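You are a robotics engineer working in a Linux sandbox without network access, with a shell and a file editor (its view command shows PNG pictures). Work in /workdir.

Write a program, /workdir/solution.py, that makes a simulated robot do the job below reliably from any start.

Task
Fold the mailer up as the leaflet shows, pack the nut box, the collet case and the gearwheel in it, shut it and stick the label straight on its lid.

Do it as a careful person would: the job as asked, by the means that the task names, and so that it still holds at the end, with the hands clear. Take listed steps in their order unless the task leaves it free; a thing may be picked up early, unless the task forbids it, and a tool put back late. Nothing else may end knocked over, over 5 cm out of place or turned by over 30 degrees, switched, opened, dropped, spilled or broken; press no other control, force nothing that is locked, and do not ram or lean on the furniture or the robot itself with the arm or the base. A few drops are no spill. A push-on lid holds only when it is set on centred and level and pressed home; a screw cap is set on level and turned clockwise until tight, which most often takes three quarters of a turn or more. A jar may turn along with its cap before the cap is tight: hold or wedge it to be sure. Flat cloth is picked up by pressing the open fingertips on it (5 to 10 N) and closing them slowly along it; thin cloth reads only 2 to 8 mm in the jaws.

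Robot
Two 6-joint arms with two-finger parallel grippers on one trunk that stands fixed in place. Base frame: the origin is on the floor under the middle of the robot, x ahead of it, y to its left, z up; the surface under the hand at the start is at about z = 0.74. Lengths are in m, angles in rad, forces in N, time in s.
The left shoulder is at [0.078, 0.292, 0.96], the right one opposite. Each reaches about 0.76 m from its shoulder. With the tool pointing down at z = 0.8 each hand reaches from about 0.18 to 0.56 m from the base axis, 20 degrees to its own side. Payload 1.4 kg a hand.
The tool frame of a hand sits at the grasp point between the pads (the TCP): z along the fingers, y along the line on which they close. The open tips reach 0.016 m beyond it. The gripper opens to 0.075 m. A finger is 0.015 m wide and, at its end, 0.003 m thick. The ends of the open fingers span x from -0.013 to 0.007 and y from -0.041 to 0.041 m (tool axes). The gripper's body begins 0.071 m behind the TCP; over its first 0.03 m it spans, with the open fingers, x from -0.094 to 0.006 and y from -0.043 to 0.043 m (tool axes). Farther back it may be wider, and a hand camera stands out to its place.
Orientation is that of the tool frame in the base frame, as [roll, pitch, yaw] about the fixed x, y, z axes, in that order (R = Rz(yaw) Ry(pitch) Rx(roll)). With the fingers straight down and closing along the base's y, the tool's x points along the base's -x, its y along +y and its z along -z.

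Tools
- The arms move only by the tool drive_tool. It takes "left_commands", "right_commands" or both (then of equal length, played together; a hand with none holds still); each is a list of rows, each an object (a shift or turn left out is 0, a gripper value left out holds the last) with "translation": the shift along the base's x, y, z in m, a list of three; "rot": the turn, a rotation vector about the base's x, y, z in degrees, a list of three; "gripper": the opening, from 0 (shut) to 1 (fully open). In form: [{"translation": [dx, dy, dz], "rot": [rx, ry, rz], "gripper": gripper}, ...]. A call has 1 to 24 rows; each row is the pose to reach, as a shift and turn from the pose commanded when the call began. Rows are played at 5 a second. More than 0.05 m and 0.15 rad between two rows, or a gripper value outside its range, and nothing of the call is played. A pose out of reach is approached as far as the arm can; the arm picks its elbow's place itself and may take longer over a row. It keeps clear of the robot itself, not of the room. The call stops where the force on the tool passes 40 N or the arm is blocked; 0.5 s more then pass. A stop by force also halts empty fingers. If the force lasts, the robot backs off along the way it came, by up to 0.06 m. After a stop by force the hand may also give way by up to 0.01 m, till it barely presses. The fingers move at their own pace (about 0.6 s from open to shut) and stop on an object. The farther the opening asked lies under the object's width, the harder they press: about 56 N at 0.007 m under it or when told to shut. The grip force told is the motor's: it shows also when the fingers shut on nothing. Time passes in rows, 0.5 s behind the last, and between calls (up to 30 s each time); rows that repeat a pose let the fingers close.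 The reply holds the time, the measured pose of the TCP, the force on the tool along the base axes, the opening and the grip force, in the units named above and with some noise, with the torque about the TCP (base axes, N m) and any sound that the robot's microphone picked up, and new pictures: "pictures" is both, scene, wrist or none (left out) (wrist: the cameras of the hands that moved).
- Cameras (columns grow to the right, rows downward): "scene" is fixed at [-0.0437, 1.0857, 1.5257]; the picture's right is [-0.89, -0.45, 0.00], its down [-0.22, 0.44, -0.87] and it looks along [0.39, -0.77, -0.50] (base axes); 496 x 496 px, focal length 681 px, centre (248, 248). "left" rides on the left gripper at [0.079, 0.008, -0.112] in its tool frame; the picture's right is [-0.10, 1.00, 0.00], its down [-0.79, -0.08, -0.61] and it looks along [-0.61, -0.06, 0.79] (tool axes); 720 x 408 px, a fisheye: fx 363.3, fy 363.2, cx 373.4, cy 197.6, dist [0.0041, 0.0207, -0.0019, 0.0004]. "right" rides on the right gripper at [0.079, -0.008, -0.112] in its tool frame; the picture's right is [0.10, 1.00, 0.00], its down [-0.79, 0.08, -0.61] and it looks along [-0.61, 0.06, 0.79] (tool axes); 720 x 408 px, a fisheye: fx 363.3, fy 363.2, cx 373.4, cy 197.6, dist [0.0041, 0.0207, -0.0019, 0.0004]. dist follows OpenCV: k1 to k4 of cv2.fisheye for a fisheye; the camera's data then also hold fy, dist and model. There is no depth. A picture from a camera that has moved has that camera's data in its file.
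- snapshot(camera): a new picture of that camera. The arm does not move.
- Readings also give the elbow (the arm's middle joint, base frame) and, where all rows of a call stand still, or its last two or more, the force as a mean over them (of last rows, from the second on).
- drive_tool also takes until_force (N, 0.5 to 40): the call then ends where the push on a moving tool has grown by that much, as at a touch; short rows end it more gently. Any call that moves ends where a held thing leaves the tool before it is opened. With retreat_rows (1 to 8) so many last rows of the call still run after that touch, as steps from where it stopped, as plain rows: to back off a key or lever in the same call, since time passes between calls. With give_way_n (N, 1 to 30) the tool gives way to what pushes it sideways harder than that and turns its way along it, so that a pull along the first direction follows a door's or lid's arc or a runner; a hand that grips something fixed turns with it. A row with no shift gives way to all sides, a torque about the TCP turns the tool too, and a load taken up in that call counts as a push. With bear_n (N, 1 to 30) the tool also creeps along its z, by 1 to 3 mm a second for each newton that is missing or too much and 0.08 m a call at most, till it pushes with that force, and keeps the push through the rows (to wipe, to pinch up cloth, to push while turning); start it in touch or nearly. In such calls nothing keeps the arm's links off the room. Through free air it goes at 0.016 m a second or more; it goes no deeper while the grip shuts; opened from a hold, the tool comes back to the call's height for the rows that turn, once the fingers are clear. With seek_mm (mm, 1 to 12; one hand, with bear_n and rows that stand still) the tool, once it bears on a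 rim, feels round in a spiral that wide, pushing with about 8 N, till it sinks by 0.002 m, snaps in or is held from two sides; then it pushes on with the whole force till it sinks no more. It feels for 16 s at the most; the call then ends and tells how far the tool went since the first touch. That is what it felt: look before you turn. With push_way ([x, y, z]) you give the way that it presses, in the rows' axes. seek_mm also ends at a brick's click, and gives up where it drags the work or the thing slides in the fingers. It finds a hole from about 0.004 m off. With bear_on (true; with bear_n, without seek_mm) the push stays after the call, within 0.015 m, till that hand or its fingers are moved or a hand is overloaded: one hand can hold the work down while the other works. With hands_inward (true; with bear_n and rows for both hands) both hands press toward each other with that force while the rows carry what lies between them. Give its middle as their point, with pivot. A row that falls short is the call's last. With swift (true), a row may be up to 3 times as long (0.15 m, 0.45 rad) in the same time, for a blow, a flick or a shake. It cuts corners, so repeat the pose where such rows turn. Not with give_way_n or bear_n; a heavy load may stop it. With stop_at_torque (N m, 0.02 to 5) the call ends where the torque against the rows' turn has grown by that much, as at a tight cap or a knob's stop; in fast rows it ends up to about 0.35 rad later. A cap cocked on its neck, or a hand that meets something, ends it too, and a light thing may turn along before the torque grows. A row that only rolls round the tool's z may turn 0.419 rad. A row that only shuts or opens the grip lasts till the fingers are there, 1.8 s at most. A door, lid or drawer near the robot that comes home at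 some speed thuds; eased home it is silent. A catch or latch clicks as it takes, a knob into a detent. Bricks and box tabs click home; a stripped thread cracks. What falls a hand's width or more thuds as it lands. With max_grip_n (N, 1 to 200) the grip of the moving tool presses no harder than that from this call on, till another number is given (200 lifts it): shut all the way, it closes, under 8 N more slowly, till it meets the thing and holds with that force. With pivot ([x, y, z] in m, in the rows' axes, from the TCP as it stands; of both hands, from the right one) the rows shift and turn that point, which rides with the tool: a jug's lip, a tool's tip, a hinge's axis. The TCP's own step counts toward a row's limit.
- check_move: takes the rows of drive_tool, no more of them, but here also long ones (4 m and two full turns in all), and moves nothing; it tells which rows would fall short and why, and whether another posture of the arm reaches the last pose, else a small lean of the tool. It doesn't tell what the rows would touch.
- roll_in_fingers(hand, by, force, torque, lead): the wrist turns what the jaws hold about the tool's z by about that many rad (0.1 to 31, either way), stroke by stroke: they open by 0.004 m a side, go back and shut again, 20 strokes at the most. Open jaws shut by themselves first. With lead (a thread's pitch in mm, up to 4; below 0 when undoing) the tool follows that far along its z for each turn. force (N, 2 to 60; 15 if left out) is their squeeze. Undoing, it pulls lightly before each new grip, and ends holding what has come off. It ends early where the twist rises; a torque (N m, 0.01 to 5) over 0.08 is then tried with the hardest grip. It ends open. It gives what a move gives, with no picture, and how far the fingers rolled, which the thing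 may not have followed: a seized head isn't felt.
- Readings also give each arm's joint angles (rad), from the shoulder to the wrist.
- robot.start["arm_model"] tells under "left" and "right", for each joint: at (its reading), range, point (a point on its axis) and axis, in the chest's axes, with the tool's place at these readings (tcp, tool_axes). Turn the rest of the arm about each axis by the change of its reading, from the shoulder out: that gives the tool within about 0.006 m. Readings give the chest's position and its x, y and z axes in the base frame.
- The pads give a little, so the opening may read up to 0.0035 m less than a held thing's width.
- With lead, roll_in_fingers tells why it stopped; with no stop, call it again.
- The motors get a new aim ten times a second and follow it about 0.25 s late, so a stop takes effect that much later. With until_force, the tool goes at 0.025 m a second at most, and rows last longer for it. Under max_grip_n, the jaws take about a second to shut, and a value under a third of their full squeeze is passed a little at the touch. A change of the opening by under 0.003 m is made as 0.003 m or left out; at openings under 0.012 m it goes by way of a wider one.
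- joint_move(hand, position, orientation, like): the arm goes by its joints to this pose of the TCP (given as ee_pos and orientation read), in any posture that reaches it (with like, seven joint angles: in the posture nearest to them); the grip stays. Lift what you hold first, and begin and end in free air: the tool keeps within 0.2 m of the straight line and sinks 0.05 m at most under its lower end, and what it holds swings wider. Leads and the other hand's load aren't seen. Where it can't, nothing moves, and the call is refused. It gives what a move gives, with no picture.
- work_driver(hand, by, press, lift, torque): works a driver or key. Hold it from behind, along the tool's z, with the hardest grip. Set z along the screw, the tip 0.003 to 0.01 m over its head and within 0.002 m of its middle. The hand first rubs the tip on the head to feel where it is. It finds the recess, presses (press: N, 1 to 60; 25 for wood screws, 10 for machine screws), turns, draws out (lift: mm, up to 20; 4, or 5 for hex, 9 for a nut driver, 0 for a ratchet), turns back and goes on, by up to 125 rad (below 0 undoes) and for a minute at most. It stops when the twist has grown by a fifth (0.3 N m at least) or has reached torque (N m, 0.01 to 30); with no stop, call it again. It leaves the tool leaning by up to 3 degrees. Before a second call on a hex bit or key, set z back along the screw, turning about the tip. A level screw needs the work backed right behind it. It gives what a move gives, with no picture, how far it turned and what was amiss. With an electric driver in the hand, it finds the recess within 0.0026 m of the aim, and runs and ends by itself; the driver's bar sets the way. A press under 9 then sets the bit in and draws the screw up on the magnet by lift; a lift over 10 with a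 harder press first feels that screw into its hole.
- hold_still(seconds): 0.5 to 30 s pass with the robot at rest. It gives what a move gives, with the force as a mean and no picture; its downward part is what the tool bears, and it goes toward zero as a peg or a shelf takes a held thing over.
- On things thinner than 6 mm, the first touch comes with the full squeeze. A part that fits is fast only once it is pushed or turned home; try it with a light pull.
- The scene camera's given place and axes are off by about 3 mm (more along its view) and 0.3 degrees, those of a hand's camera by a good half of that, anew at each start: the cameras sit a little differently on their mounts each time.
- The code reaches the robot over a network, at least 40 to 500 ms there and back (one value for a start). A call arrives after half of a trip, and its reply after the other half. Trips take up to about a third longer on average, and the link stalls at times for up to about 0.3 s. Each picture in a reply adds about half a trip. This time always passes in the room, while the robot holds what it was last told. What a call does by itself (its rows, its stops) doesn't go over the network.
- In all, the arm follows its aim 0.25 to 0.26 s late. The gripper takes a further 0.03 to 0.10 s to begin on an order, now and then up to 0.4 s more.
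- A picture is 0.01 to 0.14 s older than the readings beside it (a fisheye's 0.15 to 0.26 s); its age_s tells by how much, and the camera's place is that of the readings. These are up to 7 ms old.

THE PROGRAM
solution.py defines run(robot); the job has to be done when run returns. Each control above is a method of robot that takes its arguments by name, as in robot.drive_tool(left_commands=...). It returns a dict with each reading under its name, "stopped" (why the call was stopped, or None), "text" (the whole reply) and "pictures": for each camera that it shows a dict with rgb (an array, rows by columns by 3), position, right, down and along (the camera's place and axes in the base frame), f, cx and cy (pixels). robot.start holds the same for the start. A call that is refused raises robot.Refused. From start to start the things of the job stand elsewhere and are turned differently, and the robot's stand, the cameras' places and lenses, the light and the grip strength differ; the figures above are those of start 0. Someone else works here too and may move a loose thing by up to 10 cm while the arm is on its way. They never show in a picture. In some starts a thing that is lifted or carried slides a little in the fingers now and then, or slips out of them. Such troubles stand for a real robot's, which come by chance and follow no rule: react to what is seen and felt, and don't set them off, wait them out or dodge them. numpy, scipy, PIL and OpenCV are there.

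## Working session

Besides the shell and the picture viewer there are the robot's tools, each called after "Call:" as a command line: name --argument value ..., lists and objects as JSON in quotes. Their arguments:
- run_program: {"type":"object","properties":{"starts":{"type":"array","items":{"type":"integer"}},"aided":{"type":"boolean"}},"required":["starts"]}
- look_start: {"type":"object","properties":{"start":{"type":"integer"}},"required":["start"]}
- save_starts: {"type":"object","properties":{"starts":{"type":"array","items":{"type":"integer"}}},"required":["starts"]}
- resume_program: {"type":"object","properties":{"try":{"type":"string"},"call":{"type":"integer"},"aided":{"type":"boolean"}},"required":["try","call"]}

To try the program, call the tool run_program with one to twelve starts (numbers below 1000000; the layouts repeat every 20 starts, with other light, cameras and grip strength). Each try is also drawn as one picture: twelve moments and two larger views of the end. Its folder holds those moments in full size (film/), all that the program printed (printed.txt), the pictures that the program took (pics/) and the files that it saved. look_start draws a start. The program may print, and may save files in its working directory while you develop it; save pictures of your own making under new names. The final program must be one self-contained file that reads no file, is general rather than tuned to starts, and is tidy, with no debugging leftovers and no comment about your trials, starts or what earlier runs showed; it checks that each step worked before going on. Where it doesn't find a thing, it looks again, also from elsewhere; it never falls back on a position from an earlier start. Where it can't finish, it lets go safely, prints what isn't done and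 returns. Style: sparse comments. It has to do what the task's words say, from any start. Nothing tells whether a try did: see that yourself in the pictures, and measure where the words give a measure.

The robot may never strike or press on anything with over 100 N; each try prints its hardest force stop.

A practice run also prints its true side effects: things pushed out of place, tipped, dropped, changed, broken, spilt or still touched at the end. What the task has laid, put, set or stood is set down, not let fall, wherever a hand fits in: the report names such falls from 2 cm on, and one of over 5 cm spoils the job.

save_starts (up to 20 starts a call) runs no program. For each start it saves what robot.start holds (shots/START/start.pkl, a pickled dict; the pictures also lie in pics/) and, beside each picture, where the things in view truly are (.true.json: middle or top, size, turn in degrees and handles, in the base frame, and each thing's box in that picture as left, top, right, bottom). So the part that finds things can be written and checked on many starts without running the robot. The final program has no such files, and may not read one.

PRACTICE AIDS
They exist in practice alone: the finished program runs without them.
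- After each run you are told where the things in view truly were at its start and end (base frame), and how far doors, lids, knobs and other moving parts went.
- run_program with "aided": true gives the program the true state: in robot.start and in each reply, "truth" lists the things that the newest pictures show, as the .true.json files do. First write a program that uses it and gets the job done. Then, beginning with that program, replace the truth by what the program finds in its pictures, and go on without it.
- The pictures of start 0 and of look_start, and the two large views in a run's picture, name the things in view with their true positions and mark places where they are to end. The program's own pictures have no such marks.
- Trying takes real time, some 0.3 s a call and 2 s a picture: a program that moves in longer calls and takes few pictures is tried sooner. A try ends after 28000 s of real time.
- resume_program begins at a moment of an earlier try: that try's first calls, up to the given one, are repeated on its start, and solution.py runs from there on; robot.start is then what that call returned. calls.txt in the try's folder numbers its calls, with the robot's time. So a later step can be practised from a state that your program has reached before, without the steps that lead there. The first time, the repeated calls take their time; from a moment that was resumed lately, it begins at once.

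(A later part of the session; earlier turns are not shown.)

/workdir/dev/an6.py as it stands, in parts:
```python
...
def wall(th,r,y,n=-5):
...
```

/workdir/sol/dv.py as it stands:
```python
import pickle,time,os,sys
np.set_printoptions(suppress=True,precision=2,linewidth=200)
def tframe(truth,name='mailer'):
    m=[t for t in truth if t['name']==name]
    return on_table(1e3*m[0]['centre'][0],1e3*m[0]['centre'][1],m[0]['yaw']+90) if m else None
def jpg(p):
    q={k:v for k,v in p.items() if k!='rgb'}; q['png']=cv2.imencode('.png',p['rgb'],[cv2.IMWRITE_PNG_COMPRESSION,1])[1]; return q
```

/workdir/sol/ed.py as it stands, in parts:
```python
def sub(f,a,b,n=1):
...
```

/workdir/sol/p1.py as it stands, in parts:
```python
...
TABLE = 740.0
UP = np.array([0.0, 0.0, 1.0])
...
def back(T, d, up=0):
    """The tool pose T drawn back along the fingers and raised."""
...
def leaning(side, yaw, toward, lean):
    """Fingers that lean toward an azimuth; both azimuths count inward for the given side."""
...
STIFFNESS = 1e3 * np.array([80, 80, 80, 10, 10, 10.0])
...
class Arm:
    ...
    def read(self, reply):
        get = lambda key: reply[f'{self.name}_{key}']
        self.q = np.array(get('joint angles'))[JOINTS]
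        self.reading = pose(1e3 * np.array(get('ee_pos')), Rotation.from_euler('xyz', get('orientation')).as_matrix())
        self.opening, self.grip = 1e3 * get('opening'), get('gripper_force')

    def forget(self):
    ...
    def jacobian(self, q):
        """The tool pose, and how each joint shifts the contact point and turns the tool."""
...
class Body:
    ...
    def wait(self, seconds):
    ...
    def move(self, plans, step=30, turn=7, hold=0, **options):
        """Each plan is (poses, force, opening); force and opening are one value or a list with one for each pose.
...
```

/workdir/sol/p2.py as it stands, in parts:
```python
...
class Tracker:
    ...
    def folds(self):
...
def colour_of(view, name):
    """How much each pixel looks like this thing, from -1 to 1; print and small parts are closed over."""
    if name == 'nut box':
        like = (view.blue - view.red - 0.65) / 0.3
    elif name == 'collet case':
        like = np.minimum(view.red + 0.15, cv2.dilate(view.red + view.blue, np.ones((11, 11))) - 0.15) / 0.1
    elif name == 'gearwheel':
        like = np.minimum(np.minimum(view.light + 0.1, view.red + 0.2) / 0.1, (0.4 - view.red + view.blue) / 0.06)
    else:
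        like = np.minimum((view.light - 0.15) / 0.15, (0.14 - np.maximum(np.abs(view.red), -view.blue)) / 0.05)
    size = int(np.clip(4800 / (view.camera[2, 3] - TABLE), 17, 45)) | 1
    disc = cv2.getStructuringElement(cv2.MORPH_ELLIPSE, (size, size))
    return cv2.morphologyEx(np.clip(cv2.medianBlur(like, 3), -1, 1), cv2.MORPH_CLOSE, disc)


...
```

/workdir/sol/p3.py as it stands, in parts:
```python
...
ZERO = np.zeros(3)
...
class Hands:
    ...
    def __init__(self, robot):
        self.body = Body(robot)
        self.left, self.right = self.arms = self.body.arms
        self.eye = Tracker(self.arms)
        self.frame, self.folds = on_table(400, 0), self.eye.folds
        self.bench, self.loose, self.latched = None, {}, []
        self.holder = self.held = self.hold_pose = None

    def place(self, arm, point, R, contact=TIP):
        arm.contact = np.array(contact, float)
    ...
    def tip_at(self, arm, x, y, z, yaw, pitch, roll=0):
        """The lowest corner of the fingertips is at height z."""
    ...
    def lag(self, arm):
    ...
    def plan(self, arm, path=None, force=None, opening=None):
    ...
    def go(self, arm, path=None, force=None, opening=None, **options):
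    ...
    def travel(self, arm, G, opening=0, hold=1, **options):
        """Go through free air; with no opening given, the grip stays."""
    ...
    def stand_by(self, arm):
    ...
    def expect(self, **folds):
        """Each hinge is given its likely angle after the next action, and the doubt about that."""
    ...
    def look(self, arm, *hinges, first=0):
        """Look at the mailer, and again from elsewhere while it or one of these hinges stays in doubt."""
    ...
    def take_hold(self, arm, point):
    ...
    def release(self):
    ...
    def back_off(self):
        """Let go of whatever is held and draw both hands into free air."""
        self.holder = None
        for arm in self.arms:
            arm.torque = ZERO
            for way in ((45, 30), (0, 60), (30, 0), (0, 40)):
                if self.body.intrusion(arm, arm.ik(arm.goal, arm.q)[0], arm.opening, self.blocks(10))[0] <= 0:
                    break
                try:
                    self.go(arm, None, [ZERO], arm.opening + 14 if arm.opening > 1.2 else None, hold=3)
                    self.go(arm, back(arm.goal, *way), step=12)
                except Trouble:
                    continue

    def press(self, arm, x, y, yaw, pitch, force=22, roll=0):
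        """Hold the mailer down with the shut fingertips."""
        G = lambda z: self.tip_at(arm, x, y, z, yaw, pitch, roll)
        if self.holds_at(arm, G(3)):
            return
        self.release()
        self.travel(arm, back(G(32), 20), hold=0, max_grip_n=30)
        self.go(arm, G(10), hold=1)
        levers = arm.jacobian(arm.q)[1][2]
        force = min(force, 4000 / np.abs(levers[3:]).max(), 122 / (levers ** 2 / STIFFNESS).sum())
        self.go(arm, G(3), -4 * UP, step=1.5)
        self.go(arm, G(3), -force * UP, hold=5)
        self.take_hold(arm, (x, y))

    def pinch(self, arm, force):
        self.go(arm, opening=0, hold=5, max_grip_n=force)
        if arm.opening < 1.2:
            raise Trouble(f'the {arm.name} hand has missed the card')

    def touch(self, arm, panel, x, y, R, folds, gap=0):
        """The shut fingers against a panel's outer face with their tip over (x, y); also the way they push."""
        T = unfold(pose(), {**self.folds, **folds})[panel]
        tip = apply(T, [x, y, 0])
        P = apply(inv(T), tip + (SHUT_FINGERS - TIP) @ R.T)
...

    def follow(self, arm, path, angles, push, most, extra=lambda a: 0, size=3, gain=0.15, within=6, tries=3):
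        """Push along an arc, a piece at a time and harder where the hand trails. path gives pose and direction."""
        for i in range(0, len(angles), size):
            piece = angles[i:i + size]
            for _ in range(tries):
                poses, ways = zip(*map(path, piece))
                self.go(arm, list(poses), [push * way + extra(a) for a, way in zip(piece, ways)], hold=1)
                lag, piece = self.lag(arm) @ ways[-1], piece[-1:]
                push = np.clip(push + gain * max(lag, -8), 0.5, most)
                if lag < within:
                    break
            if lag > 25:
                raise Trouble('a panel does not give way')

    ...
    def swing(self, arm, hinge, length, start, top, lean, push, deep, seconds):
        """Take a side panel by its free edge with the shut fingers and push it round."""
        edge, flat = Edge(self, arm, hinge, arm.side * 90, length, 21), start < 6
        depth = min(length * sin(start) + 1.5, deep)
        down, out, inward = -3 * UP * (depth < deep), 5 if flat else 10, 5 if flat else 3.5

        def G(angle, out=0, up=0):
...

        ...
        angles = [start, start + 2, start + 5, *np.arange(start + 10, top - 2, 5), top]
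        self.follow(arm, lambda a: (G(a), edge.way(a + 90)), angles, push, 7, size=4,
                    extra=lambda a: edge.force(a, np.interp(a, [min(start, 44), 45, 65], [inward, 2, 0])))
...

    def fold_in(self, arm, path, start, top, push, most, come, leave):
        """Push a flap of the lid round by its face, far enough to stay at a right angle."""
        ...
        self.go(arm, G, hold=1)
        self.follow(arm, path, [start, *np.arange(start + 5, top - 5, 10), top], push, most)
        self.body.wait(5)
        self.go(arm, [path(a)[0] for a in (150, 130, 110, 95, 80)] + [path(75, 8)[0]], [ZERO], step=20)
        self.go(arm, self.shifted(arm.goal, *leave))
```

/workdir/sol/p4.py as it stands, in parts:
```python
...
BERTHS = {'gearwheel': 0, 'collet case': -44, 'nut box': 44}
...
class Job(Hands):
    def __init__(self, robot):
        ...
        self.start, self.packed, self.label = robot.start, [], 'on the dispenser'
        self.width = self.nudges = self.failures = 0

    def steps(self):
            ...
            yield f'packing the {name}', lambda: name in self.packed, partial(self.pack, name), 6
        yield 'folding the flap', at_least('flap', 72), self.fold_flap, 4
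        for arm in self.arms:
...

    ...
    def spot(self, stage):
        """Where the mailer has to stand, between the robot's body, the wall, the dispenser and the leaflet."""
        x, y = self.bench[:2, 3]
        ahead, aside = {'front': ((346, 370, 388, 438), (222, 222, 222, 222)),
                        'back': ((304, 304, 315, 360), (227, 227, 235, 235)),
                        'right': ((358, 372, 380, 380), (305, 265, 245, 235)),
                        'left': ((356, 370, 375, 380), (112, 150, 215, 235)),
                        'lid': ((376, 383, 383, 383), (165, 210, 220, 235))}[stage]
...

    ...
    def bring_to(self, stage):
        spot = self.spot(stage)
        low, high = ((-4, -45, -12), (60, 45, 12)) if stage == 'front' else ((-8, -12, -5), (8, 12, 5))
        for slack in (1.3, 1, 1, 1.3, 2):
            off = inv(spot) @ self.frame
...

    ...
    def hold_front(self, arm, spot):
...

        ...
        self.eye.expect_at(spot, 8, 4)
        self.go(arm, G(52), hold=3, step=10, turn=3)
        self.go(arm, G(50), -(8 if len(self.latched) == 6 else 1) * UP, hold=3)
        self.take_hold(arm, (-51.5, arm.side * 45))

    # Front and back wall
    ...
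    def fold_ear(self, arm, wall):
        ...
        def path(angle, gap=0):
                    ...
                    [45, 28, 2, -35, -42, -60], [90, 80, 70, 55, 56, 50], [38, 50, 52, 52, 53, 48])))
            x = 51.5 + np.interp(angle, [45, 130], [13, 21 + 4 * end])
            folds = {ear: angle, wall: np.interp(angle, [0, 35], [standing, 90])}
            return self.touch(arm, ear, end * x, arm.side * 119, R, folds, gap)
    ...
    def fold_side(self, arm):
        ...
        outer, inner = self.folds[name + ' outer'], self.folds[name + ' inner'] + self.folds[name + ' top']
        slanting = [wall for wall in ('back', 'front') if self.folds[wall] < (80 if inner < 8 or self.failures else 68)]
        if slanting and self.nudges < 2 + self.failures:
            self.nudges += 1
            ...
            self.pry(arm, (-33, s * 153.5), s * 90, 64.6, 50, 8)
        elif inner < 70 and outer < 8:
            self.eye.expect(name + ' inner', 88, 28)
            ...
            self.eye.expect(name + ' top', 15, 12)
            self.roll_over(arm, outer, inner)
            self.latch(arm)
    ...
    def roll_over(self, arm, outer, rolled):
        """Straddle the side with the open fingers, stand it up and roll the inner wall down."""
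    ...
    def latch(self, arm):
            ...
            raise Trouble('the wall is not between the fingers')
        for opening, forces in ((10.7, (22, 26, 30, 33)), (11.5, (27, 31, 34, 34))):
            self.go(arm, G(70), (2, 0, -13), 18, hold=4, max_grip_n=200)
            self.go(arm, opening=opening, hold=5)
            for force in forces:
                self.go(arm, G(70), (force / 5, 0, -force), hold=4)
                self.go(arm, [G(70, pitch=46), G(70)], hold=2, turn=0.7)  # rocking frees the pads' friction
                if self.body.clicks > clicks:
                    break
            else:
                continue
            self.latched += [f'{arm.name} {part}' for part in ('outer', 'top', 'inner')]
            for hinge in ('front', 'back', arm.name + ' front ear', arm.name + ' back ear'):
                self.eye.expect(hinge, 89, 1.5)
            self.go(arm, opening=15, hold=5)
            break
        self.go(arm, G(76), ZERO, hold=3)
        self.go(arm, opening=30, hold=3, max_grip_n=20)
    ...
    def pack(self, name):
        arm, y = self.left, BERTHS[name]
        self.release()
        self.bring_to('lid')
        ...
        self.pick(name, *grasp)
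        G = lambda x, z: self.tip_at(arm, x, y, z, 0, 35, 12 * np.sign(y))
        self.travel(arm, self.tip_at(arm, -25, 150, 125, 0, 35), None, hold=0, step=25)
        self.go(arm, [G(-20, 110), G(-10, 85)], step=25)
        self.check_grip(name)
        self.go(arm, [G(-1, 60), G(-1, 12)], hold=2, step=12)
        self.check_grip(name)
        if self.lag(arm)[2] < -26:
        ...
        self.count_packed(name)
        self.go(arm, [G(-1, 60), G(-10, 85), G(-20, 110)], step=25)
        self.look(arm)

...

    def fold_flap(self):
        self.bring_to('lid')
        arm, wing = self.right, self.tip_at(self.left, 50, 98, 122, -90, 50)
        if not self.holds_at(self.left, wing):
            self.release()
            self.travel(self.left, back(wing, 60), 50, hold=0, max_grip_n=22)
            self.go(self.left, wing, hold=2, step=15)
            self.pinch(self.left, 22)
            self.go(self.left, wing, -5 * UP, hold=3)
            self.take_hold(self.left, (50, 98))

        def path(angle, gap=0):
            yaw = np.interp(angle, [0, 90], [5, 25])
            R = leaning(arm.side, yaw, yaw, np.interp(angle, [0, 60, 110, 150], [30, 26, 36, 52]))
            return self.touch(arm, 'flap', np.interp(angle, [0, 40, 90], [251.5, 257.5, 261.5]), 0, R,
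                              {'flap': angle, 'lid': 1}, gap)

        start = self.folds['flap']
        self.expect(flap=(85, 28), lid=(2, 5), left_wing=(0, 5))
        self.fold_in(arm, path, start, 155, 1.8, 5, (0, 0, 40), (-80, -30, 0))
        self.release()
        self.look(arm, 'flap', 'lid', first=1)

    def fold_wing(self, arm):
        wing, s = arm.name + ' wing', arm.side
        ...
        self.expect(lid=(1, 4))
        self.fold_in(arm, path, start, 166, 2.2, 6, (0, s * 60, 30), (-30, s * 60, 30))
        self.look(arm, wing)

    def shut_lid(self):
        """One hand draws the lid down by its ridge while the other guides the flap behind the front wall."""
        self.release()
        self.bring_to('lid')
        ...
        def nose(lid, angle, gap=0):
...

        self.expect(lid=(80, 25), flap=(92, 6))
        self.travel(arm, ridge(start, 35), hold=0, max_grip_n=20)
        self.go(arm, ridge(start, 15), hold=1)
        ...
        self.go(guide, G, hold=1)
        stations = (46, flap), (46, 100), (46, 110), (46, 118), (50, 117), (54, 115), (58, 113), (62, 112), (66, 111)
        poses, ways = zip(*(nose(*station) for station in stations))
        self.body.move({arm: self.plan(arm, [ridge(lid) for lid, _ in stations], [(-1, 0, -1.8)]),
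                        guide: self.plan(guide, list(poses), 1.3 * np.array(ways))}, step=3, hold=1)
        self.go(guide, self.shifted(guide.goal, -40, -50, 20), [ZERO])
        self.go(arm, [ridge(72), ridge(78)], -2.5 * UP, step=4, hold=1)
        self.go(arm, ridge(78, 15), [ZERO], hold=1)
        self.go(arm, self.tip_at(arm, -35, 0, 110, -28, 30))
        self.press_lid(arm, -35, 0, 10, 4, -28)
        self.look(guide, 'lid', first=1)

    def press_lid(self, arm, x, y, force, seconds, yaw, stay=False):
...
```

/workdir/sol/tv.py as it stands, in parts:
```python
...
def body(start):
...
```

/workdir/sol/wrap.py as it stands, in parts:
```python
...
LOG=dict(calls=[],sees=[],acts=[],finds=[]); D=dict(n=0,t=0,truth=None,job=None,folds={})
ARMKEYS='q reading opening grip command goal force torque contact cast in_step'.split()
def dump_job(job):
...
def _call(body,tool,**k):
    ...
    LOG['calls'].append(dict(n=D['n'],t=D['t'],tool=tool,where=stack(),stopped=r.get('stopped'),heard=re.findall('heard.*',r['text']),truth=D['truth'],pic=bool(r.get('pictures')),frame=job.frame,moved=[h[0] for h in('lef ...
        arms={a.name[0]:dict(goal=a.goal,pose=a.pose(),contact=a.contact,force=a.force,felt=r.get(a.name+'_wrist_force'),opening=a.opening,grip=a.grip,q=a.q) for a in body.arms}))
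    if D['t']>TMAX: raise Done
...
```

View /workdir/v/a.png

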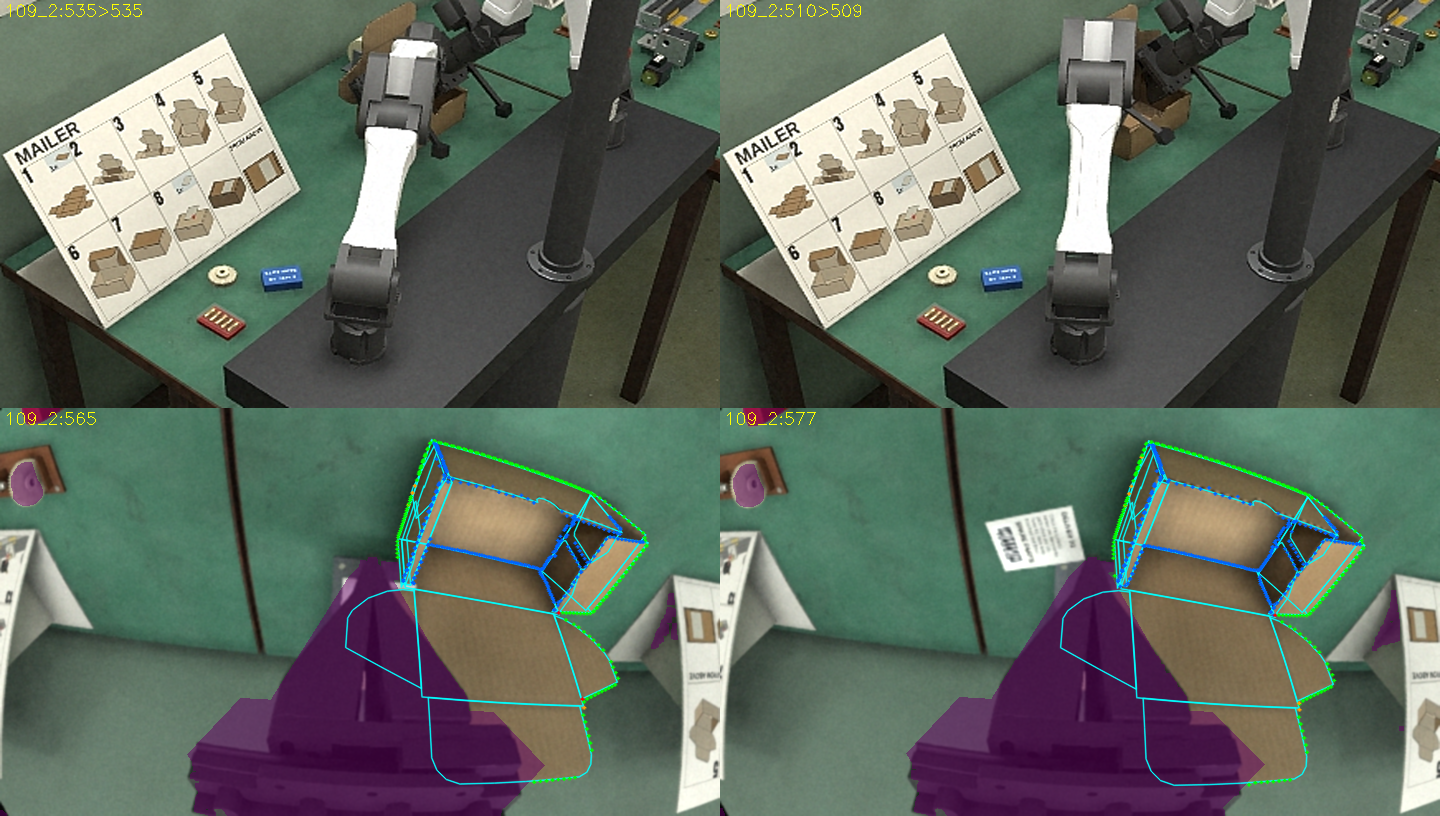

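```bash
cd /workdir/sol; cat dry.py opt.py; cat ed.py
```

```text
import sys,json,pickle,inspect,time,traceback
exec(''.join(open(f'/workdir/sol/p{i}.py').read() for i in(1,2,3,4))+open('/workdir/sol/dv.py').read())
import os; ONLY=os.environ.get('ONLY','')
C={}; exec(open('/workdir/dev/tools.py').read(),C); Cvx=C['Cvx']; _box=C['_box']
def m(T): T=T.copy(); T[:3,3]/=1e3; return T
LOCAL={}
def cloud(T,op):
    k=round(op/5)*5
    if k not in LOCAL: P=C['cloud'](C['pieces'](np.eye(4),k/1e3)); LOCAL[k]=P[::2]
    return apply(m(T),LOCAL[k])
def dry(s,verbose=False):
    st=pickle.load(open(f'/workdir/shots/{s}/start.pkl','rb'))
    TR={t['name']:t for c in('scene','left','right') for t in json.load(open(f'/workdir/shots/{s}/pics/000_{c}.true.json'))['things']}
    class R: start=st; Refused=KeyError
    job=Job(R); b=job.body; lx,ly=TR['label']['centre'][:2]
    world={n:on_table(*1e3*np.array(TR[n]['centre'][:2]),TR[n]['yaw']) for n in ITEMS}; S=dict(t=0,carry=None,calls=0,peeled=False); worst={}
    env=[e for e in C['envs'](lx,ly) if e.name!='table']+[Cvx('wall',_box((1e3*lx+180,1e3*lx+400),(-900,900),(0,1600)),1)]
    def where():
        names=[]; f=sys._getframe()
        while f.f_code.co_name!='dry': names.append(f.f_code.co_name); f=f.f_back
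        keep=[n for n in names[::-1] if n not in('achieve','go','move','play','note','where','command_for','<lambda>','both','call','follow','overfold')]
        return '.'.join(keep[:1]+keep[1:][-2:])
    def note(key,v,lim):
        if v<lim:
            k=(where(),key); worst[k]=min(worst.get(k,99),v)
    real=Arm.command_for; rec=[]
    def command_for(arm,G,q,f):
        try: c,q=real(arm,G,q,f)
        except Trouble: q,miss=arm.ik(G,q); c=G; note(arm.name[0]+' REACH',-miss,0)
        rec.append((arm,arm.fk(q),c,q,G)); return c,q
    def play(rows,options):
        S['t']+=0.2*len(rows)+0.8*math.ceil(len(rows)/24); S['calls']+=math.ceil(len(rows)/24); last={}; lastc={}; b.clicks+='latch' in where()
        for a in rows[-1]:
            o=rows[-1][a][1]
            if o is not None:
                w=where(); was=a.opening; a.opening=o
                if o==0 and 'pinch' in w: a.opening=2.5
                if o==0 and w.endswith('pick'):
                    S['carry']=n=min(world,key=lambda n:gap(world[n],a.goal)[0]); S['grip']=inv(a.goal)@world.pop(n); a.opening=jaws(n,sys._getframe(3).f_locals['yaw'])[0]-1
                elif S['carry'] and a.side>0 and o>was:
                    T=a.goal@S['grip']; 
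                    if 'park' in w: S['parks']=S.get('parks','')+w[0]
                    if 'park' in w: world[S['carry']]=on_table(*T[:2,3],heading(T))
                    S['carry']=None
        for a,G,c,q,G0 in rec:
            if a in last and max(gap(lastc[a],c))<3: continue
            last[a]=G; P=cloud(G,a.opening); n=a.name[0]
            for e in env:
                if e.name=='slab': note(n+' slab',1e3*e.d(cloud(c,a.opening)).min(),3)
                elif not(e.name=='label' and 'stick_label' in where()): note(n+' '+e.name,1e3*e.d(P).min(),12)
            for k,T in world.items():
                if not where().endswith('pick') and not where().endswith('park'):
                    Q=np.abs(apply(inv(T),P*1e3))-[*SHAPES[k].max(0)[:2],17]; note(n+' item',Q.max(1).min(),9)
            note(n+' table',P[:,2].min()*1e3-740,-5)
            O=a.other; To=last.get(O,O.goal)
            if gap(To,G)[0]<330: note(n+' hand',1e3*C['dist'](C['pieces'](m(To),O.opening/1e3),P[::2])[0],6)
            lastc[a]=c; Co=lastc.get(O,O.command)
            if gap(Co,c)[0]<330: note(n+' CMD',1e3*C['dist'](C['pieces'](m(Co),O.opening/1e3),cloud(c,a.opening)[::2])[0],14)
            sl=np.minimum(q-a.limits[:,0],a.limits[:,1]-q); note(n+f' dev{sl.argmin()}',-gap(G0,G)[1],-5)
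            a.q=q
        for a in rows[-1]:
            a.q=[e for e in rec if e[0] is a][-1][3]
        for a in rows[-1]: a.reading=a.fk(a.q); a.command=rows[-1][a][0]
        rec.clear()
    def call(tool,**k):
        S['t']+=k.get('seconds',0)+0.4; S['calls']+=1
        if 'latch' in where(): b.clicks+=1
    route=b.route
    def tolerant(arm,G,op,blocks):
        try: p,e=route(arm,G,op,blocks)
        except Trouble: note(arm.name[0]+' GOAL',-arm.posture(G)[1],0); return [G],0
        note(arm.name[0]+' excess',-e,-6); return p,0
    b.route=tolerant
    class V:
        def __init__(s,arm): s.arm=arm
    def see(view,flat=False):
        if job.eye.doubt[0,0]>1e4: job.eye.expect_at(tframe(list(TR.values())),1,1)
        for h in HINGES: job.eye.expect(h,90 if h in job.latched else job.eye.folds[h],1)
        if job.eye.folds['lid']==80: job.eye.expect('lid',90,1)
        job.frame,job.folds=job.eye.frame,job.eye.folds; return True
    def find(view,name,h,where):
        if name=='label': return pose([1e3*lx,1e3*ly,806]) if h==806 else job.frame@pose([0,0,68])
        return world.get(name)
    globals()['find_thing']=find; Arm.command_for=command_for; b.play=play; b.call=call; job.see=see; job.snap=lambda a:(call('snap'),V(a))[1]; job.eye.check_mount=lambda v:0
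    def afresh():
        e=sys.exc_info(); print('  TROUBLE',e[1],[f.name for f in traceback.extract_tb(e[2])][1:]); rec.clear(); raise StopIteration
    job.start_afresh=afresh; t=time.process_time(); o=''
    for what,done,action,most in job.steps():
        try: job.achieve(done,action,most)
        except StopIteration: break
        o+=f' {S["t"]:.0f}'
        if os.environ.get('STOP','~') in what: break
    Arm.command_for=real
    if verbose: return job
    print(s,S.get('parks',''),f'lx {lx} calls {S["calls"]} t',o.split()[-1],end='; ',flush=True); return worst
if __name__=='__main__':
    A={}
    import multiprocessing as mp
    L=list(map(int,sys.argv[1:]))
    for s,W in zip(L,mp.Pool(2).map(dry,L,1)):
        for k,v in W.items(): A.setdefault(k,[]).append(f'{s}:{v:.0f}')
    for k in sorted(A):
      if re.search(ONLY,' '.join(k)): print(*k,' '.join(A[k]))
from rec import *
BL=np.vstack
def blank(folds):
    T=unfold(pose(),folds); return np.vstack([apply(T[n],o) for n,o in zip(PANELS,[np.vstack([np.linspace([*a,1.5],[*b,1.5],1+int(np.linalg.norm(b-a)/8),False) for a,b in zip(o,np.roll(o,-1,0))]) for *_,o in PANELS.values()])])
def rate(op,F,bench,why=False):
    q={}; dev=(0,''); slab=(99,''); P=[]; B=inv(bench)
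    for i,(n,G,f,tq,c,o,new) in enumerate(op):
        a=ARMS[n]; a.contact=c; G=F@G; q[n],miss=a.ik(G,a.q0,60) if new else a.ik(G,q[n],8); f=F[:3,:3]@f
        T,Jm=a.jacobian(q[n]); qc=q[n]+Jm.T@np.r_[f,tq]/STIFFNESS
        j=np.minimum(q[n]-a.limits[:,0],a.limits[:,1]-q[n]).argmin(); tag=f'@{i}/{len(op)}'*why
        dev=max(dev,(math.degrees(miss/TURN_WEIGHT),f'{n[0]}{j}'+tag))
        Q=apply(a.fk(qc),local(o)); slab=min(slab,(np.maximum(Q[:,0]-168,Q[:,2]-848).min(),n[0]+'S'+tag))
        P.append(apply(B@T,local(o)[:len(local(0))])/1e3)
    P=np.array(P); out=[]
    for e in ENV: d=e.d(P.reshape(-1,3)); i=d.argmin()//P.shape[1]; out.append((1e3*d.min(),op[i][0][0]+e.name[:3]+f'@{i}/{len(op)}'*why))
    return dev,slab,min(out)
def own(P,F,bench):
    P=apply(inv(bench)@F,P)/1e3; return min((1e3*e.d(P).min(),'B'+e.name[:3]) for e in ENV)
STAGES={'front':(['front'],[{}]),'back':(['wingpry','lift','hook','drag'],[{'front':78}]),
 'rears':(['earrb','earrf','drag'],[{'front':78,'back':72}]),'right':(['standrb','standrf','sider','latchr'],[{'front':78,'back':72}]),
 'left':(['earlb','earlf','standlb','standlf','sidel','latchl'],[{'front':89,'back':89,**LAT('right')}]),
 'lid':(['flap','wingl','wingr','lid','label'],[BOX])}
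for k in list(OPS): STAGES.setdefault(k,([k],[BOX if k[:4] in('flap','lid','labe') or k in('wingl','wingr') else {'front':78} if k in('wingpry','lift','hook') else {'front':78,'back':72}]))
CL=[(460,-380),(460,-330),(460,-230),(460,-180),(510,-330),(510,-180),(560,-380),(560,-280),(610,-280)]
def worst(ops,Ps,F,bench,why=False):
    o=[own(P,F,bench) for P in Ps]
    for name,op in ops:
        d,s,e=rate(op,F,bench,why); o+=[(20-d[0]*1.5,name+':'+d[1]),(s[0]+8,name+':'+s[1]),(e[0],name+':'+e[1])]
    return sorted(o)
def one(a):
    st,(lx,ly)=a; ops=[(n,OPS[n]()) for n in STAGES[st][0]]; Ps=[blank(f) for f in STAGES[st][1]]; bench=pose([lx,ly,0])
    sc=lambda p:-sum(max(0,20-v)**3 for v,_ in worst(ops,Ps,on_table(*p),bench))**(1/3)-0.03*abs(p[2])-0.01*abs(p[1]-ly-215)-0.01*abs(p[0]-370)-max(0,lx-250-p[0])-max(0,p[1]-ly-255)-0.1*abs(p[2])
    p,v=climb(sc,[min(370,lx-105) if st not in('back','rears') else max(300,lx-250),ly+215,0],[16,24,10],2)
    return f'{st} {lx},{ly}: x {p[0]:.0f} dy {p[1]-ly:.0f} yaw {p[2]:.0f} '+' '.join(f'{v:.0f}{w}' for v,w in worst(ops,Ps,on_table(*p),bench,True)[:4] if v<16)
if __name__=='__main__':
    import multiprocessing as mp
    for o in mp.Pool(2).imap(one,[(s,c) for s in sys.argv[1:] for c in CL]): print(o,flush=True)
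def sub(f,a,b,n=1):
    s=open(f).read(); assert s.count(a)>=1,(f,a); assert n==0 or s.count(a)==1,('many',a); open(f,'w').write(s.replace(a,b))
```

```bash
cd /workdir/sol; python3 rp.py 109_5 S 410 505 | tail -1| cut -c1-700; python3 rp.py 109_5 c 424 455 | cut -c1-130 | grep -v 'travel\|hold '; python3 rp.py 109_2 c 88 102 | cut -c1-130 | grep -v 'travel\|hold '; python3 rp.py 109_7 c 82 100 | cut -c1-130 | grep -v 'travel\|hold '; python3 rp.py 109_7 S 60 101 | tail -1
```

```text
58 n411l 0.95 (1,1,-1) Rw 16/4; n413l 0.75 (1,1,-0) Rw 16/4; n415l 0.93 (2,0,-0) Rw 16/4; n441l 0.90 (1,0,-1) Rw 16/4 Li 67/59; n455l 0.78 (1,0,-0) Rw 16/4; n470l 0.78 (2,0,-1) Rw 16/4; n485l 0.78 (2,0,-1) Rw 15/4; n487l 0.74 (3,1,-0) Rw 15/4 Li 66/47; n504l 0.94 (2,1,-1) Rw 15/4 Li 98/92
== 109_start5 NOT DONE folding the flap t2062
424 1151 swing:1142.follow:1093  l(-25,181,58) lag(-5,12,-10) z67.6 f(-0,-4,2) o0  
425 1153 swing:1142.follow:1093  l(-25,158,45) lag(-5,4,-6) z50.7 f(-0,-4,0) o0  
426 1155 swing:1142.follow:1093  l(-25,143,43) lag(-2,-7,1) z41.8 f(-0,-3,-1) o0  
427 1156 swing:1142.follow:1093  l(-25,143,43) lag(-2,-6,1) z42.3 f(-0,-4,-1) o0  
428 1158 swing:1142.follow:1093  l(-25,129,36) lag(-0,-20,5) z31.1 f(-0,-4,-3) o0  
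429 1159 swing:1142.follow:1093  l(-25,129,36) lag(-0,-19,7) z29.9 f(-0,-5,-4) o0  
430 1160 swing:1142.follow:1093  l(-25,129,36) lag(-0,-19,7) z29.8 f(-0,-6,-4) o0  
431 1162 swing:1142.follow:1093  l(-25,118,25) lag(0,-32,11) z14.4 f(-0,-4,-6) o0  
432 1163 swing:1142.follow:1093  l(-25,118,25) lag(0,-32,11) z14.4 f(-0,-4,-6) o0  
433 1164 swing:1142.follow:1093  l(-25,118,25) lag(0,-32,11) z14.4 f(-0,-4,-6) o0  
434 1166 swing:1142.follow:1093  l(-25,111,11) lag(4,-41,7) z4.1 f(-0,-2,-7) o0  
435 1167 swing:1142.follow:1093  l(-25,111,8) lag(4,-42,5) z3.2 f(-0,-1,-7) o0  
436 1167 swing:1144.wait:314 snap M(-1,-1,0,0) Li102 Lt6 Lfe85 back87 Lbe86 Rw4 
438 1177 fold_side:1639.swing:1146  l(-25,174,95) lag(1,-2,1) z93.9 f(0,0,0) o0  
441 1185 look:1014.snap:985 snap M(-1,-1,0,0) back87 Rw4 lid-4 Li59 Lbe86 
444 1198 fold_side:1642.swing:1134  l(-28,161,6) lag(-9,5,-6) z12.1 f(0,0,0) o0  
445 1200 fold_side:1642.swing:1136  l(-28,161,1) lag(-8,7,-8) z8.8 f(0,0,-3) o0  
446 1203 fold_side:1642.swing:1138  l(-28,158,8) lag(-3,20,-8) z16.2 f(0,-5,-2) o0  
447 1204 swing:1142.follow:1093  l(-28,147,21) lag(-14,30,-20) z40.9 f(0,-5,2) o0  
448 1206 swing:1142.follow:1093  l(-28,138,44) lag(-3,16,-7) z51.5 f(0,-3,-0) o0  
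449 1208 swing:1142.follow:1093  l(-28,121,64) lag(2,4,0) z63.9 f(0,-1,-1) o0  
450 1208 swing:1144.wait:314 snap M(-1,-0,1,0) Lfe85 Li47 Lo4 Lt5 Lbe86 back87 Rw4 
452 1214 fold_side:1642.swing:1146  l(-28,165,80) lag(2,-1,3) z76.4 f(0,0,0) o0  
455 1223 look:1014.snap:985 snap M(-1,-0,1,0) back87 Rw4 lid-4 Lbe86 Lfe85 
== 109_start2 NOT DONE packing the gearwheel t1950
88 237 look:1014.snap:985 snap M(11,3,0,0)  
91 248 raise_front:1479.pry:1111  r(-122,-34,6) lag(-2,-1,-1) z7.2 f(0,0,0) o36  
92 250 raise_front:1479.pry:1112  r(-122,-34,0) lag(1,-1,-1) z1.0 f(0,0,-4) o36  
93 251 raise_front:1479.pry:1115  r(-118,-34,1) lag(-2,0,-2) z2.7 f(6,1,-3) o36  
94 253 raise_front:1479.pry:1115  r(-114,-34,1) lag(-1,2,-2) z3.4 f(10,2,-2) o37  
95 256 raise_front:1479.pry:1118  r(-91,-34,51) lag(-52,-27,-12) z62.5 f(7,2,-4) o36  
96 256 pry:1119.wait:314 snap M(12,3,2,0)  
98 260 raise_front:1479.pry:1120  r(-89,-34,52) lag(-2,-1,-0) z52.5 f(0,0,0) o36  
99 263 raise_front:1479.pry:1121  r(-127,-34,65) lag(1,1,1) z63.4 f(0,0,0) o36  
102 272 look:1014.snap:985 snap M(12,3,2,0)  
== 109_start7 NOT DONE folding the right side t1518
82 213 look:1014.snap:985 snap M(6,2,0,0) front10 
83 214 press:1064.release:1040  l(18,23,9) lag(1,-1,-2) z11.0 f(0,0,0) o0  
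84 215 press:1064.release:1043  l(27,53,77) lag(1,-1,4) z72.7 f(0,0,0) o0  
86 219 raise_front:1481.press:1066  l(20,68,16) lag(-2,1,-1) z17.3 f(0,0,0) o0  
87 220 raise_front:1481.press:1069  l(20,68,9) lag(2,-3,0) z8.6 f(0,0,-4) o0  
88 222 raise_front:1481.press:1070  l(20,68,9) lag(4,-6,4) z5.1 f(0,0,-22) o0  
91 231 raise_front:1486  r(-130,-48,12) lag(-0,-0,-2) z13.7 f(0,0,0) o60  
92 232 raise_front:1487  r(-116,-48,12) lag(1,-1,-1) z13.5 f(5,2,0) o60  
93 236 raise_front:1489  r(-65,-48,65) lag(-24,-11,-9) z73.6 f(3,1,-1) o60  
94 238 overfold:1103.follow:1093  r(-10,-48,27) lag(-12,2,1) z26.3 f(2,-0,-3) o60  
95 238 overfold:1104.wait:314 snap M(11,-3,6,0)  
97 248 raise_front:1492  r(-70,-48,46) lag(-0,2,1) z45.0 f(0,0,0) o60  
98 250 raise_front:1493  r(-70,-48,116) lag(3,2,3) z113.7 f(0,0,0) o60  
100 254 look:1014.snap:985 snap M(11,-3,6,0) front12 
55 n82r 0.91 (-4,-0,-1) ; n100r 0.92 (-4,1,-1) 
```

```bash
cd /workdir/sol; for a in "109_1 428 442" "109_10 527 541" "109_5 419 424" "109_5 491 500" "109_5 270 284"; do python3 rp.py $a 2>/dev/null >/dev/null; set -- $a; python3 rp.py $1 c $2 $3 | grep 'follow\|snap\|swing:113[468]' | sed 's/.*  \([lr](\)/\1/; s/ z[-0-9.]* / /; s/ o0 *//' | cut -c1-70 | tr '\n' ' '; echo; done
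```

```text
l(-25,218,17) lag(-2,-1,-5) f(0,-4,0) l(-25,212,27) lag(-2,-7,4) f(0,-3,-0) l(-25,212,27) lag(-2,-6,3) f(0,-4,1) l(-25,199,45) lag(-2,-12,4) f(0,-4,1) l(-25,199,45) lag(-2,-8,-1) f(0,-5,2) l(-25,181,57) lag(-7,17,-17) f(-0,-5,2) l(-25,159,45) lag(-8,15,-15) f(-0,-4,0) l(-25,143,43) lag(-4,6,-6) f(-0,-3,-1) l(-25,129,37) lag(-5,0,-1) f(-0,-2,-1) l(-25,118,25) lag(-2,-2,1) f(-0,-1,-2) l(-25,112,11) lag(-2,-4,-0) f(-0,-1,-2) l(-25,111,8) lag(-2,-5,-1) f(-0,-0,-3) 440 1171 swing:1144.wait:314 snap M(8,4,1,0) Li154 Lfe84 Lt22 Lbe87 Rw 
l(-25,218,17) lag(-0,-6,-6) f(0,-4,0) l(-25,212,27) lag(-2,-7,3) f(0,-3,-0) l(-25,199,45) lag(-2,-14,6) f(0,-3,-0) l(-25,199,45) lag(-2,-11,1) f(0,-4,1) l(-25,199,45) lag(-2,-10,0) f(0,-5,2) l(-25,181,57) lag(-7,22,-18) f(-0,-6,3) l(-25,159,45) lag(-8,21,-18) f(-0,-5,0) l(-25,143,43) lag(-8,13,-11) f(-0,-4,-1) l(-25,129,37) lag(-7,5,-4) f(-0,-2,-2) l(-25,118,26) lag(-4,1,-1) f(-0,-2,-2) l(-25,112,11) lag(-3,-1,-1) f(-0,-1,-3) l(-25,111,8) lag(-3,-1,-2) f(-0,-1,-3) 539 1349 swing:1144.wait:314 snap M(12,5,2,0) Li154 Lfe86 Lt22 Lbe83  
l(-25,218,17) lag(-2,0,-5) f(0,-3,0) l(-25,212,28) lag(-2,-5,2) f(0,-3,-0) l(-25,199,45) lag(-2,-10,3) f(0,-3,-0) l(-25,199,45) lag(-2,-9,1) f(0,-4,1) l(-25,199,45) lag(-2,-7,-2) f(0,-4,2) l(-25,181,58) lag(-5,12,-10) f(-0,-4,2) 
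l(-25,195,50) lag(-3,12,-8) f(0,-3,0) l(-25,184,56) lag(-1,5,-2) f(0,-1,0) l(-25,161,45) lag(-0,-1,-0) f(-0,-0,0) l(-25,145,44) lag(-0,-1,-1) f(-0,-1,-0) l(-25,131,38) lag(-0,-5,-0) f(-0,-1,-0) l(-25,119,27) lag(-0,-5,-0) f(-0,-1,-1) l(-25,112,13) lag(1,-8,-0) f(-0,-1,-2) l(-25,111,8) lag(1,-8,-2) f(-0,-0,-2) 499 1335 swing:1144.wait:314 snap M(-3,-1,0,0) Li154 Lfe85 Lt21 Lbe86  
r(-25,-226,20) lag(0,-0,-1) f(0,0,0) r(-25,-226,15) lag(1,0,-6) f(0,0,-3) r(-25,-218,21) lag(1,0,-1) f(0,3,-2) r(-25,-213,31) lag(1,4,3) f(0,3,-0) r(-25,-200,50) lag(1,7,2) f(0,3,-0) r(-25,-200,50) lag(1,4,-1) f(0,3,1) r(-25,-183,62) lag(-1,-7,-5) f(0,3,1) r(-25,-160,51) lag(-2,-1,-3) f(-0,2,0) r(-25,-144,50) lag(-2,-1,-4) f(-0,2,-0) r(-25,-129,44) lag(-1,1,-2) f(-0,2,-1) r(-25,-118,33) lag(-0,2,-0) f(-0,1,-2) r(-25,-111,18) lag(0,3,-1) f(-0,1,-2) r(-25,-110,14) lag(0,3,0) f(-0,0,-3) 283 766 swing:1144.wait:314 snap M(-3,0,-1,0) Ri154 Rfe81 Rt16 Lfe-6 R 
```

```bash
cd /workdir/sol; mkdir -p old; cp p?.py old/; python3 - <<'E'
from ed import sub
sub('p2.py',"""    size = int(np.clip(4800 / (view.camera[2, 3] - TABLE), 17, 45)) | 1
""","""    size = int(np.clip(4800 / (view.camera[2, 3] - TABLE), 17, 45) / (3 if name == 'gearwheel' else 1)) | 1
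""")
sub('p1.py',"""        self.opening, self.grip = 1e3 * get('opening'), get('gripper_force')
""","""        self.opening, self.load = 1e3 * get('opening'), np.linalg.norm(get('wrist_force'))
""")
sub('wrap.py',"q reading opening grip command","q reading opening load command")
sub('wrap.py',"grip=a.grip,","grip=r.get(a.name+'_gripper_force'),")
# presser
sub('p3.py',"""        levers = arm.jacobian(arm.q)[1][2]
        force = min(force, 4000 / np.abs(levers[3:]).max(), 122 / (levers ** 2 / STIFFNESS).sum())
""","""        J = arm.jacobian(arm.q)[1][:3]
        give = np.linalg.norm(J @ (J[2] / STIFFNESS))
        force = min(force, 4000 / np.abs(J[2, 3:]).max(), 138 / give) * 0.93 ** min(self.failures, 4)
""")
sub('p3.py',"""        self.holder = self.held = self.hold_pose = None
""","""        self.holder = self.held = self.hold_pose = None
        self.failures = 0
""")
sub('p3.py',"""        self.holder = None
        for arm in self.arms:
            arm.torque = ZERO
            for way in""","""        holder, self.holder = self.holder, None
        for arm in sorted(self.arms, key=lambda arm: arm is holder):
            arm.torque = ZERO
            opening = arm.opening + (12 if arm.opening > 16 else 32) if arm.opening > 1.2 else None
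            for way in""")
sub('p3.py',"[ZERO], arm.opening + 14 if arm.opening > 1.2 else None, hold=3)","[ZERO], opening, hold=3)")
sub('p3.py',"angles, push, 7, size=4,","angles, push, 5.5, size=4, tries=2,")
sub('p4.py',"self.width = self.nudges = self.failures = 0","self.width = self.nudges = 0")
sub('p4.py',"'left': ((356, 370, 375, 380), (112, 150, 215, 235))","'left': ((356, 370, 375, 380), (138, 156, 215, 235))")
sub('p4.py',"'front': ((346, 370, 388, 438), (222, 222, 222, 222))","'front': ((346, 370, 388, 438), (222, 222, 222, 212))")
sub('p4.py',"""        low, high = ((-4, -45, -12), (60, 45, 12)) if stage == 'front' else ((-8, -12, -5), (8, 12, 5))
""","""        low, high = (-8, -10, -5), (8, 12, 5)
        if stage == 'front' and not self.failures:
            low, high = ((-4, -45, -12), (60, 45, 12)) if spot[0, 3] < 410 else ((-4, -30, -5), (15, 15, 12))
""")
sub('p4.py',"""        self.go(arm, G(52), hold=3, step=10, turn=3)
""","""        self.go(arm, G(52), hold=3, step=10, turn=3)
        if np.linalg.norm(self.lag(arm)[:2]) > 3:
            self.go(arm, force=np.clip(0.2 * self.lag(arm), -2, 2) * [1, 1, 0], hold=3)
""")
sub('p4.py',"""            x = 51.5 + np.interp(angle, [45, 130], [13, 21 + 4 * end])
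""","""            # The finger's friction draws the back wall upright as long as it slides downward.
            x = 51.5 + np.interp(angle, [45, 140], [33, 21] if wall == 'back' else [13, 17])
""")
sub('p4.py',"""(80 if inner < 8 or self.failures else 68)]
        if slanting and self.nudges < 2 + self.failures:""","""(80 if inner < 8 or outer >= 36 else 68)]
        if slanting and self.nudges < 2 + (outer >= 36) + self.failures:""")
sub('p4.py',"elif inner < 70 and outer < 8:","elif inner < 84 and outer < 8:")
sub('p4.py',"self.roll_over(arm, outer, inner)","self.roll_over(arm, outer, min(inner, 102))")
sub('p4.py',"""        for opening, forces in ((10.7, (22, 26, 30, 33)), (11.5, (27, 31, 34, 34))):
""","""        for opening in (9.9, 9 if self.failures % 2 == 0 else 11):
""")
sub('p4.py',"""            for force in forces:
                self.go(arm, G(70), (force / 5, 0, -force), hold=4)
                self.go(arm, [G(70, pitch=46), G(70)], hold=2, turn=0.7)  # rocking frees the pads' friction
                if self.body.clicks > clicks:
                    break
            else:
                continue
            self.latched += [f'{arm.name} {part}' for part in ('outer', 'top', 'inner')]
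            for hinge in ('front', 'back', arm.name + ' front ear', arm.name + ' back ear'):
                self.eye.expect(hinge, 89, 1.5)
            self.go(arm, opening=15, hold=5)
            break
""","""            for force in (22, 25, 28, 31):
                if self.body.clicks == clicks and arm.load < 31:
                    self.go(arm, G(70), (force / 5, 0, -force), hold=4)
                    self.go(arm, [G(70, pitch=46), G(70)], hold=2, turn=0.7)  # rocking frees the pads' friction
            if self.body.clicks > clicks:
                self.latched += [f'{arm.name} {part}' for part in ('outer', 'top', 'inner')]
                for hinge in ('front', 'back', arm.name + ' front ear', arm.name + ' back ear'):
                    self.eye.expect(hinge, 89, 1.5)
                self.go(arm, opening=15, hold=5)
                break
""")
# packing
sub('p4.py',"""        G = lambda x, z: self.tip_at(arm, x, y, z, 0, 35, 12 * np.sign(y))
""","""        G = lambda x, z, inward=0: self.tip_at(arm, x, y - s * inward, z, -8 * s, 35, 12 * s)
""")
sub('p4.py',"        arm, y = self.left, BERTHS[name]\n","        arm, y, s = self.left, BERTHS[name], np.sign(BERTHS[name])\n")
sub('p4.py',"""        self.go(arm, [G(-1, 60), G(-1, 12)], hold=2, step=12)
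""","""        self.go(arm, [G(-1, 60), G(-1, 14), G(-1, 11, 5)], hold=2, step=12)
""")
sub('p4.py',"""        self.go(arm, [G(-1, 60), G(-10, 85), G(-20, 110)], step=25)
""","""        self.go(arm, [G(-1, 60, 5), G(-10, 85), G(-20, 110)], step=25)
""")
# flap
sub('p4.py',"at_least('flap', 72)","at_least('flap', 57)")
a=open('p4.py').read(); i=a.index("    def fold_flap(self):"); j=a.index("    def fold_wing(self, arm):")
a=a[:i]+'''    def fold_flap(self):
        """Crease the flap only so far that it still springs against the front wall: that keeps the lid shut."""
        self.bring_to('lid')
        arm, clamp = self.right, self.tip_at(self.left, 50, 58, 116, -90, 56)
        self.release()
        self.travel(self.left, back(clamp, 85), 50, hold=0, max_grip_n=24)
        self.go(self.left, clamp, hold=2, step=15)
        self.pinch(self.left, 24)
        self.go(self.left, clamp, -8 * UP, hold=3)
        self.take_hold(self.left, (50, 58))

        def path(angle, gap=0):
            yaw = np.interp(angle, [0, 90], [5, 25])
            R = leaning(arm.side, yaw, yaw, np.interp(angle, [0, 60, 110, 150], [30, 26, 36, 52]))
            return self.touch(arm, 'flap', np.interp(angle, [0, 40, 90], [257.5, 263.5, 265.5]), 0, R,
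                              {'flap': angle, 'lid': 1}, gap)

        start = self.folds['flap']
        self.expect(flap=(66, 20), lid=(2, 5), left_wing=(0, 5))
        self.fold_in(arm, path, start, 121, 1.8, 4, (0, 0, 40), (-80, -30, 0), braced=True)
        self.release()
        self.look(arm, 'flap', 'lid', first=1)

'''+a[j:]
open('p4.py','w').write(a)
sub('p4.py',"self.fold_in(arm, path, start, 166, 2.2","self.fold_in(arm, path, start, 162, 2.2")
sub('p3.py',"def fold_in(self, arm, path, start, top, push, most, come, leave):","def fold_in(self, arm, path, start, top, push, most, come, leave, braced=False):")
sub('p3.py',"""        self.follow(arm, path, [start, *np.arange(start + 5, top - 5, 10), top], push, most)
        self.body.wait(5)
        self.go(arm, [path(a)[0] for a in (150, 130, 110, 95, 80)] + [path(75, 8)[0]], [ZERO], step=20)
""","""        self.follow(arm, path, [start, *np.arange(start + 5, top - 5, 10), top], push, most, braced=braced)
        self.body.wait(5)
        angles = np.linspace(top, top / 2, 6)
        self.go(arm, [path(a)[0] for a in angles[1:]] + [path(angles[-1] - 5, 8)[0]], [ZERO], step=20)
""")
sub('p3.py',"within=6, tries=3):","within=6, tries=3, braced=False):")
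sub('p3.py',"""                self.go(arm, list(poses), [push * way + extra(a) for a, way in zip(piece, ways)], hold=1)
""","""                forces = [push * way + extra(a) for a, way in zip(piece, ways)]
                plans = {arm: self.plan(arm, list(poses), forces)}
                if braced:
                    counter = [(-min(force[0], 0), 0, arm.other.force[2]) for force in forces]
                    plans[arm.other] = self.plan(arm.other, [arm.other.goal] * len(piece), counter)
                self.body.move(plans, hold=1)
""")
# lid
sub('p4.py',"""        self.release()
        self.bring_to('lid')
        arm, guide = self.left, self.right
        self.stand_by(guide)
        start, flap = self.folds['lid'], self.folds['flap']

        def ridge""","""        self.release()
        if self.folds['lid'] < 20:
            self.bring_to('lid')
        self.stand_by(self.right)
        tucked = self.folds['lid'] > 64 and self.folds['flap'] > 85
        if tucked:
            self.travel(self.left, self.tip_at(self.left, -30, 0, 125, -28, 30), max_grip_n=20)
        else:
            self.tuck(self.left, self.right)
        self.expect(lid=(82, 20), flap=(90, 12))
        self.press_lid(self.left, -35, 0, 10, 6, -28)
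        self.look(self.right, 'lid', first=1)

    def tuck(self, arm, guide):
        \"\"\"One hand draws the lid down by its ridge while the other guides the flap behind the front wall.\"\"\"
        start, flap = self.folds['lid'], min(self.folds['flap'], 95)

        def ridge""")
sub('p4.py','''    def shut_lid(self):
        """One hand draws the lid down by its ridge while the other guides the flap behind the front wall."""
''','''    def shut_lid(self):
''')
sub('p4.py',"        self.expect(lid=(80, 25), flap=(92, 6))\n","        self.expect(lid=(50, 25), flap=(80, 15))\n")
sub('p4.py',"""        stations = (46, flap), (46, 100), (46, 110), (46, 118), (50, 117), (54, 115), (58, 113), (62, 112), (66, 111)
        poses, ways = zip(*(nose(*station) for station in stations))
        self.body.move({arm: self.plan(arm, [ridge(lid) for lid, _ in stations], [(-1, 0, -1.8)]),
                        guide: self.plan(guide, list(poses), 1.3 * np.array(ways))}, step=3, hold=1)
""","""        for stations in ([(46, a) for a in np.linspace(flap, 119, 6)], [(50, 118), (54, 116), (58, 114), (62, 112), (66, 111)]):
            poses, ways = zip(*(nose(*station) for station in stations))
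            pushes = [(0.7 + (angle - flap) / 27) * way for (_, angle), way in zip(stations, ways)]
            self.body.move({arm: self.plan(arm, [ridge(lid) for lid, _ in stations], [(-1.1, 0, -1.8)]),
                            guide: self.plan(guide, list(poses), pushes)}, step=3, hold=2)
""")
sub('p4.py',"""        self.go(arm, [ridge(72), ridge(78)], -2.5 * UP, step=4, hold=1)
        self.go(arm, ridge(78, 15), [ZERO], hold=1)
        self.go(arm, self.tip_at(arm, -35, 0, 110, -28, 30))
        self.press_lid(arm, -35, 0, 10, 4, -28)
        self.look(guide, 'lid', first=1)
""","""        self.go(arm, [ridge(72), ridge(78)], -3 * UP, step=4, hold=1)
        self.go(arm, ridge(78, 15), [ZERO], hold=1)
        self.go(arm, self.tip_at(arm, -35, 0, 115, -28, 30))
""")
E
export OMP_NUM_THREADS=1 OPENBLAS_NUM_THREADS=1; time python3 dry.py 2 7 17 6 8 13 2>&1 | cut -c1-220
```

```text
7 cc lx 0.46 calls 662 t 1826; 2 ccp lx 0.46 calls 723 t 2007; 6 c lx 0.61 calls 638 t 1760; 17 cc lx 0.46 calls 687 t 1906; 13  lx 0.56 calls 642 t 1758; 8 cc lx 0.51 calls 661 t 1815; clear_bench.park l leaflet 7:11 8:
clear_bench.park.pick l leaflet 8:12
fold_ear r dev5 13:-15
fold_ear.bring_to.release r dev5 2:-10
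fold_ear.hold_for r dev2 7:-7 17:-6
fold_side.pry r label 2:9 7:9 17:9
fold_side.swing r label 2:10 7:10 17:10
fold_wing.fold_in.travel r dev3 2:-6
pack l dev2 2:-6
pack.bring_to.hold_front r dev5 2:-6
raise_back.lift_back r dev3 2:-9 13:-9
raise_back.lift_back r disp 2:8 7:8 17:8
raise_back.lift_back.pinch r disp 2:9 7:9 17:9
raise_back.pry r disp 2:11 7:11 17:11 8:11
raise_front.bring_to.slide l dev2 17:-6
raise_front.bring_to.slide l dev5 2:-10
raise_front.bring_to.slide l slab 13:2
raise_front.bring_to.slide r label 2:11
raise_front.pry r CMD 2:10 7:9 17:14 6:9 8:14 13:9
shut_lid.tuck l CMD 2:8 7:6 17:8 6:7 8:7 13:8
shut_lid.tuck r CMD 2:9 7:7 17:9 6:7 8:8 13:9
stick_label.press_lid l dev2 2:-6
stick_label.travel r dev3 13:-5
real	0m58.995s
user	1m55.622s
sys	0m0.859s
```

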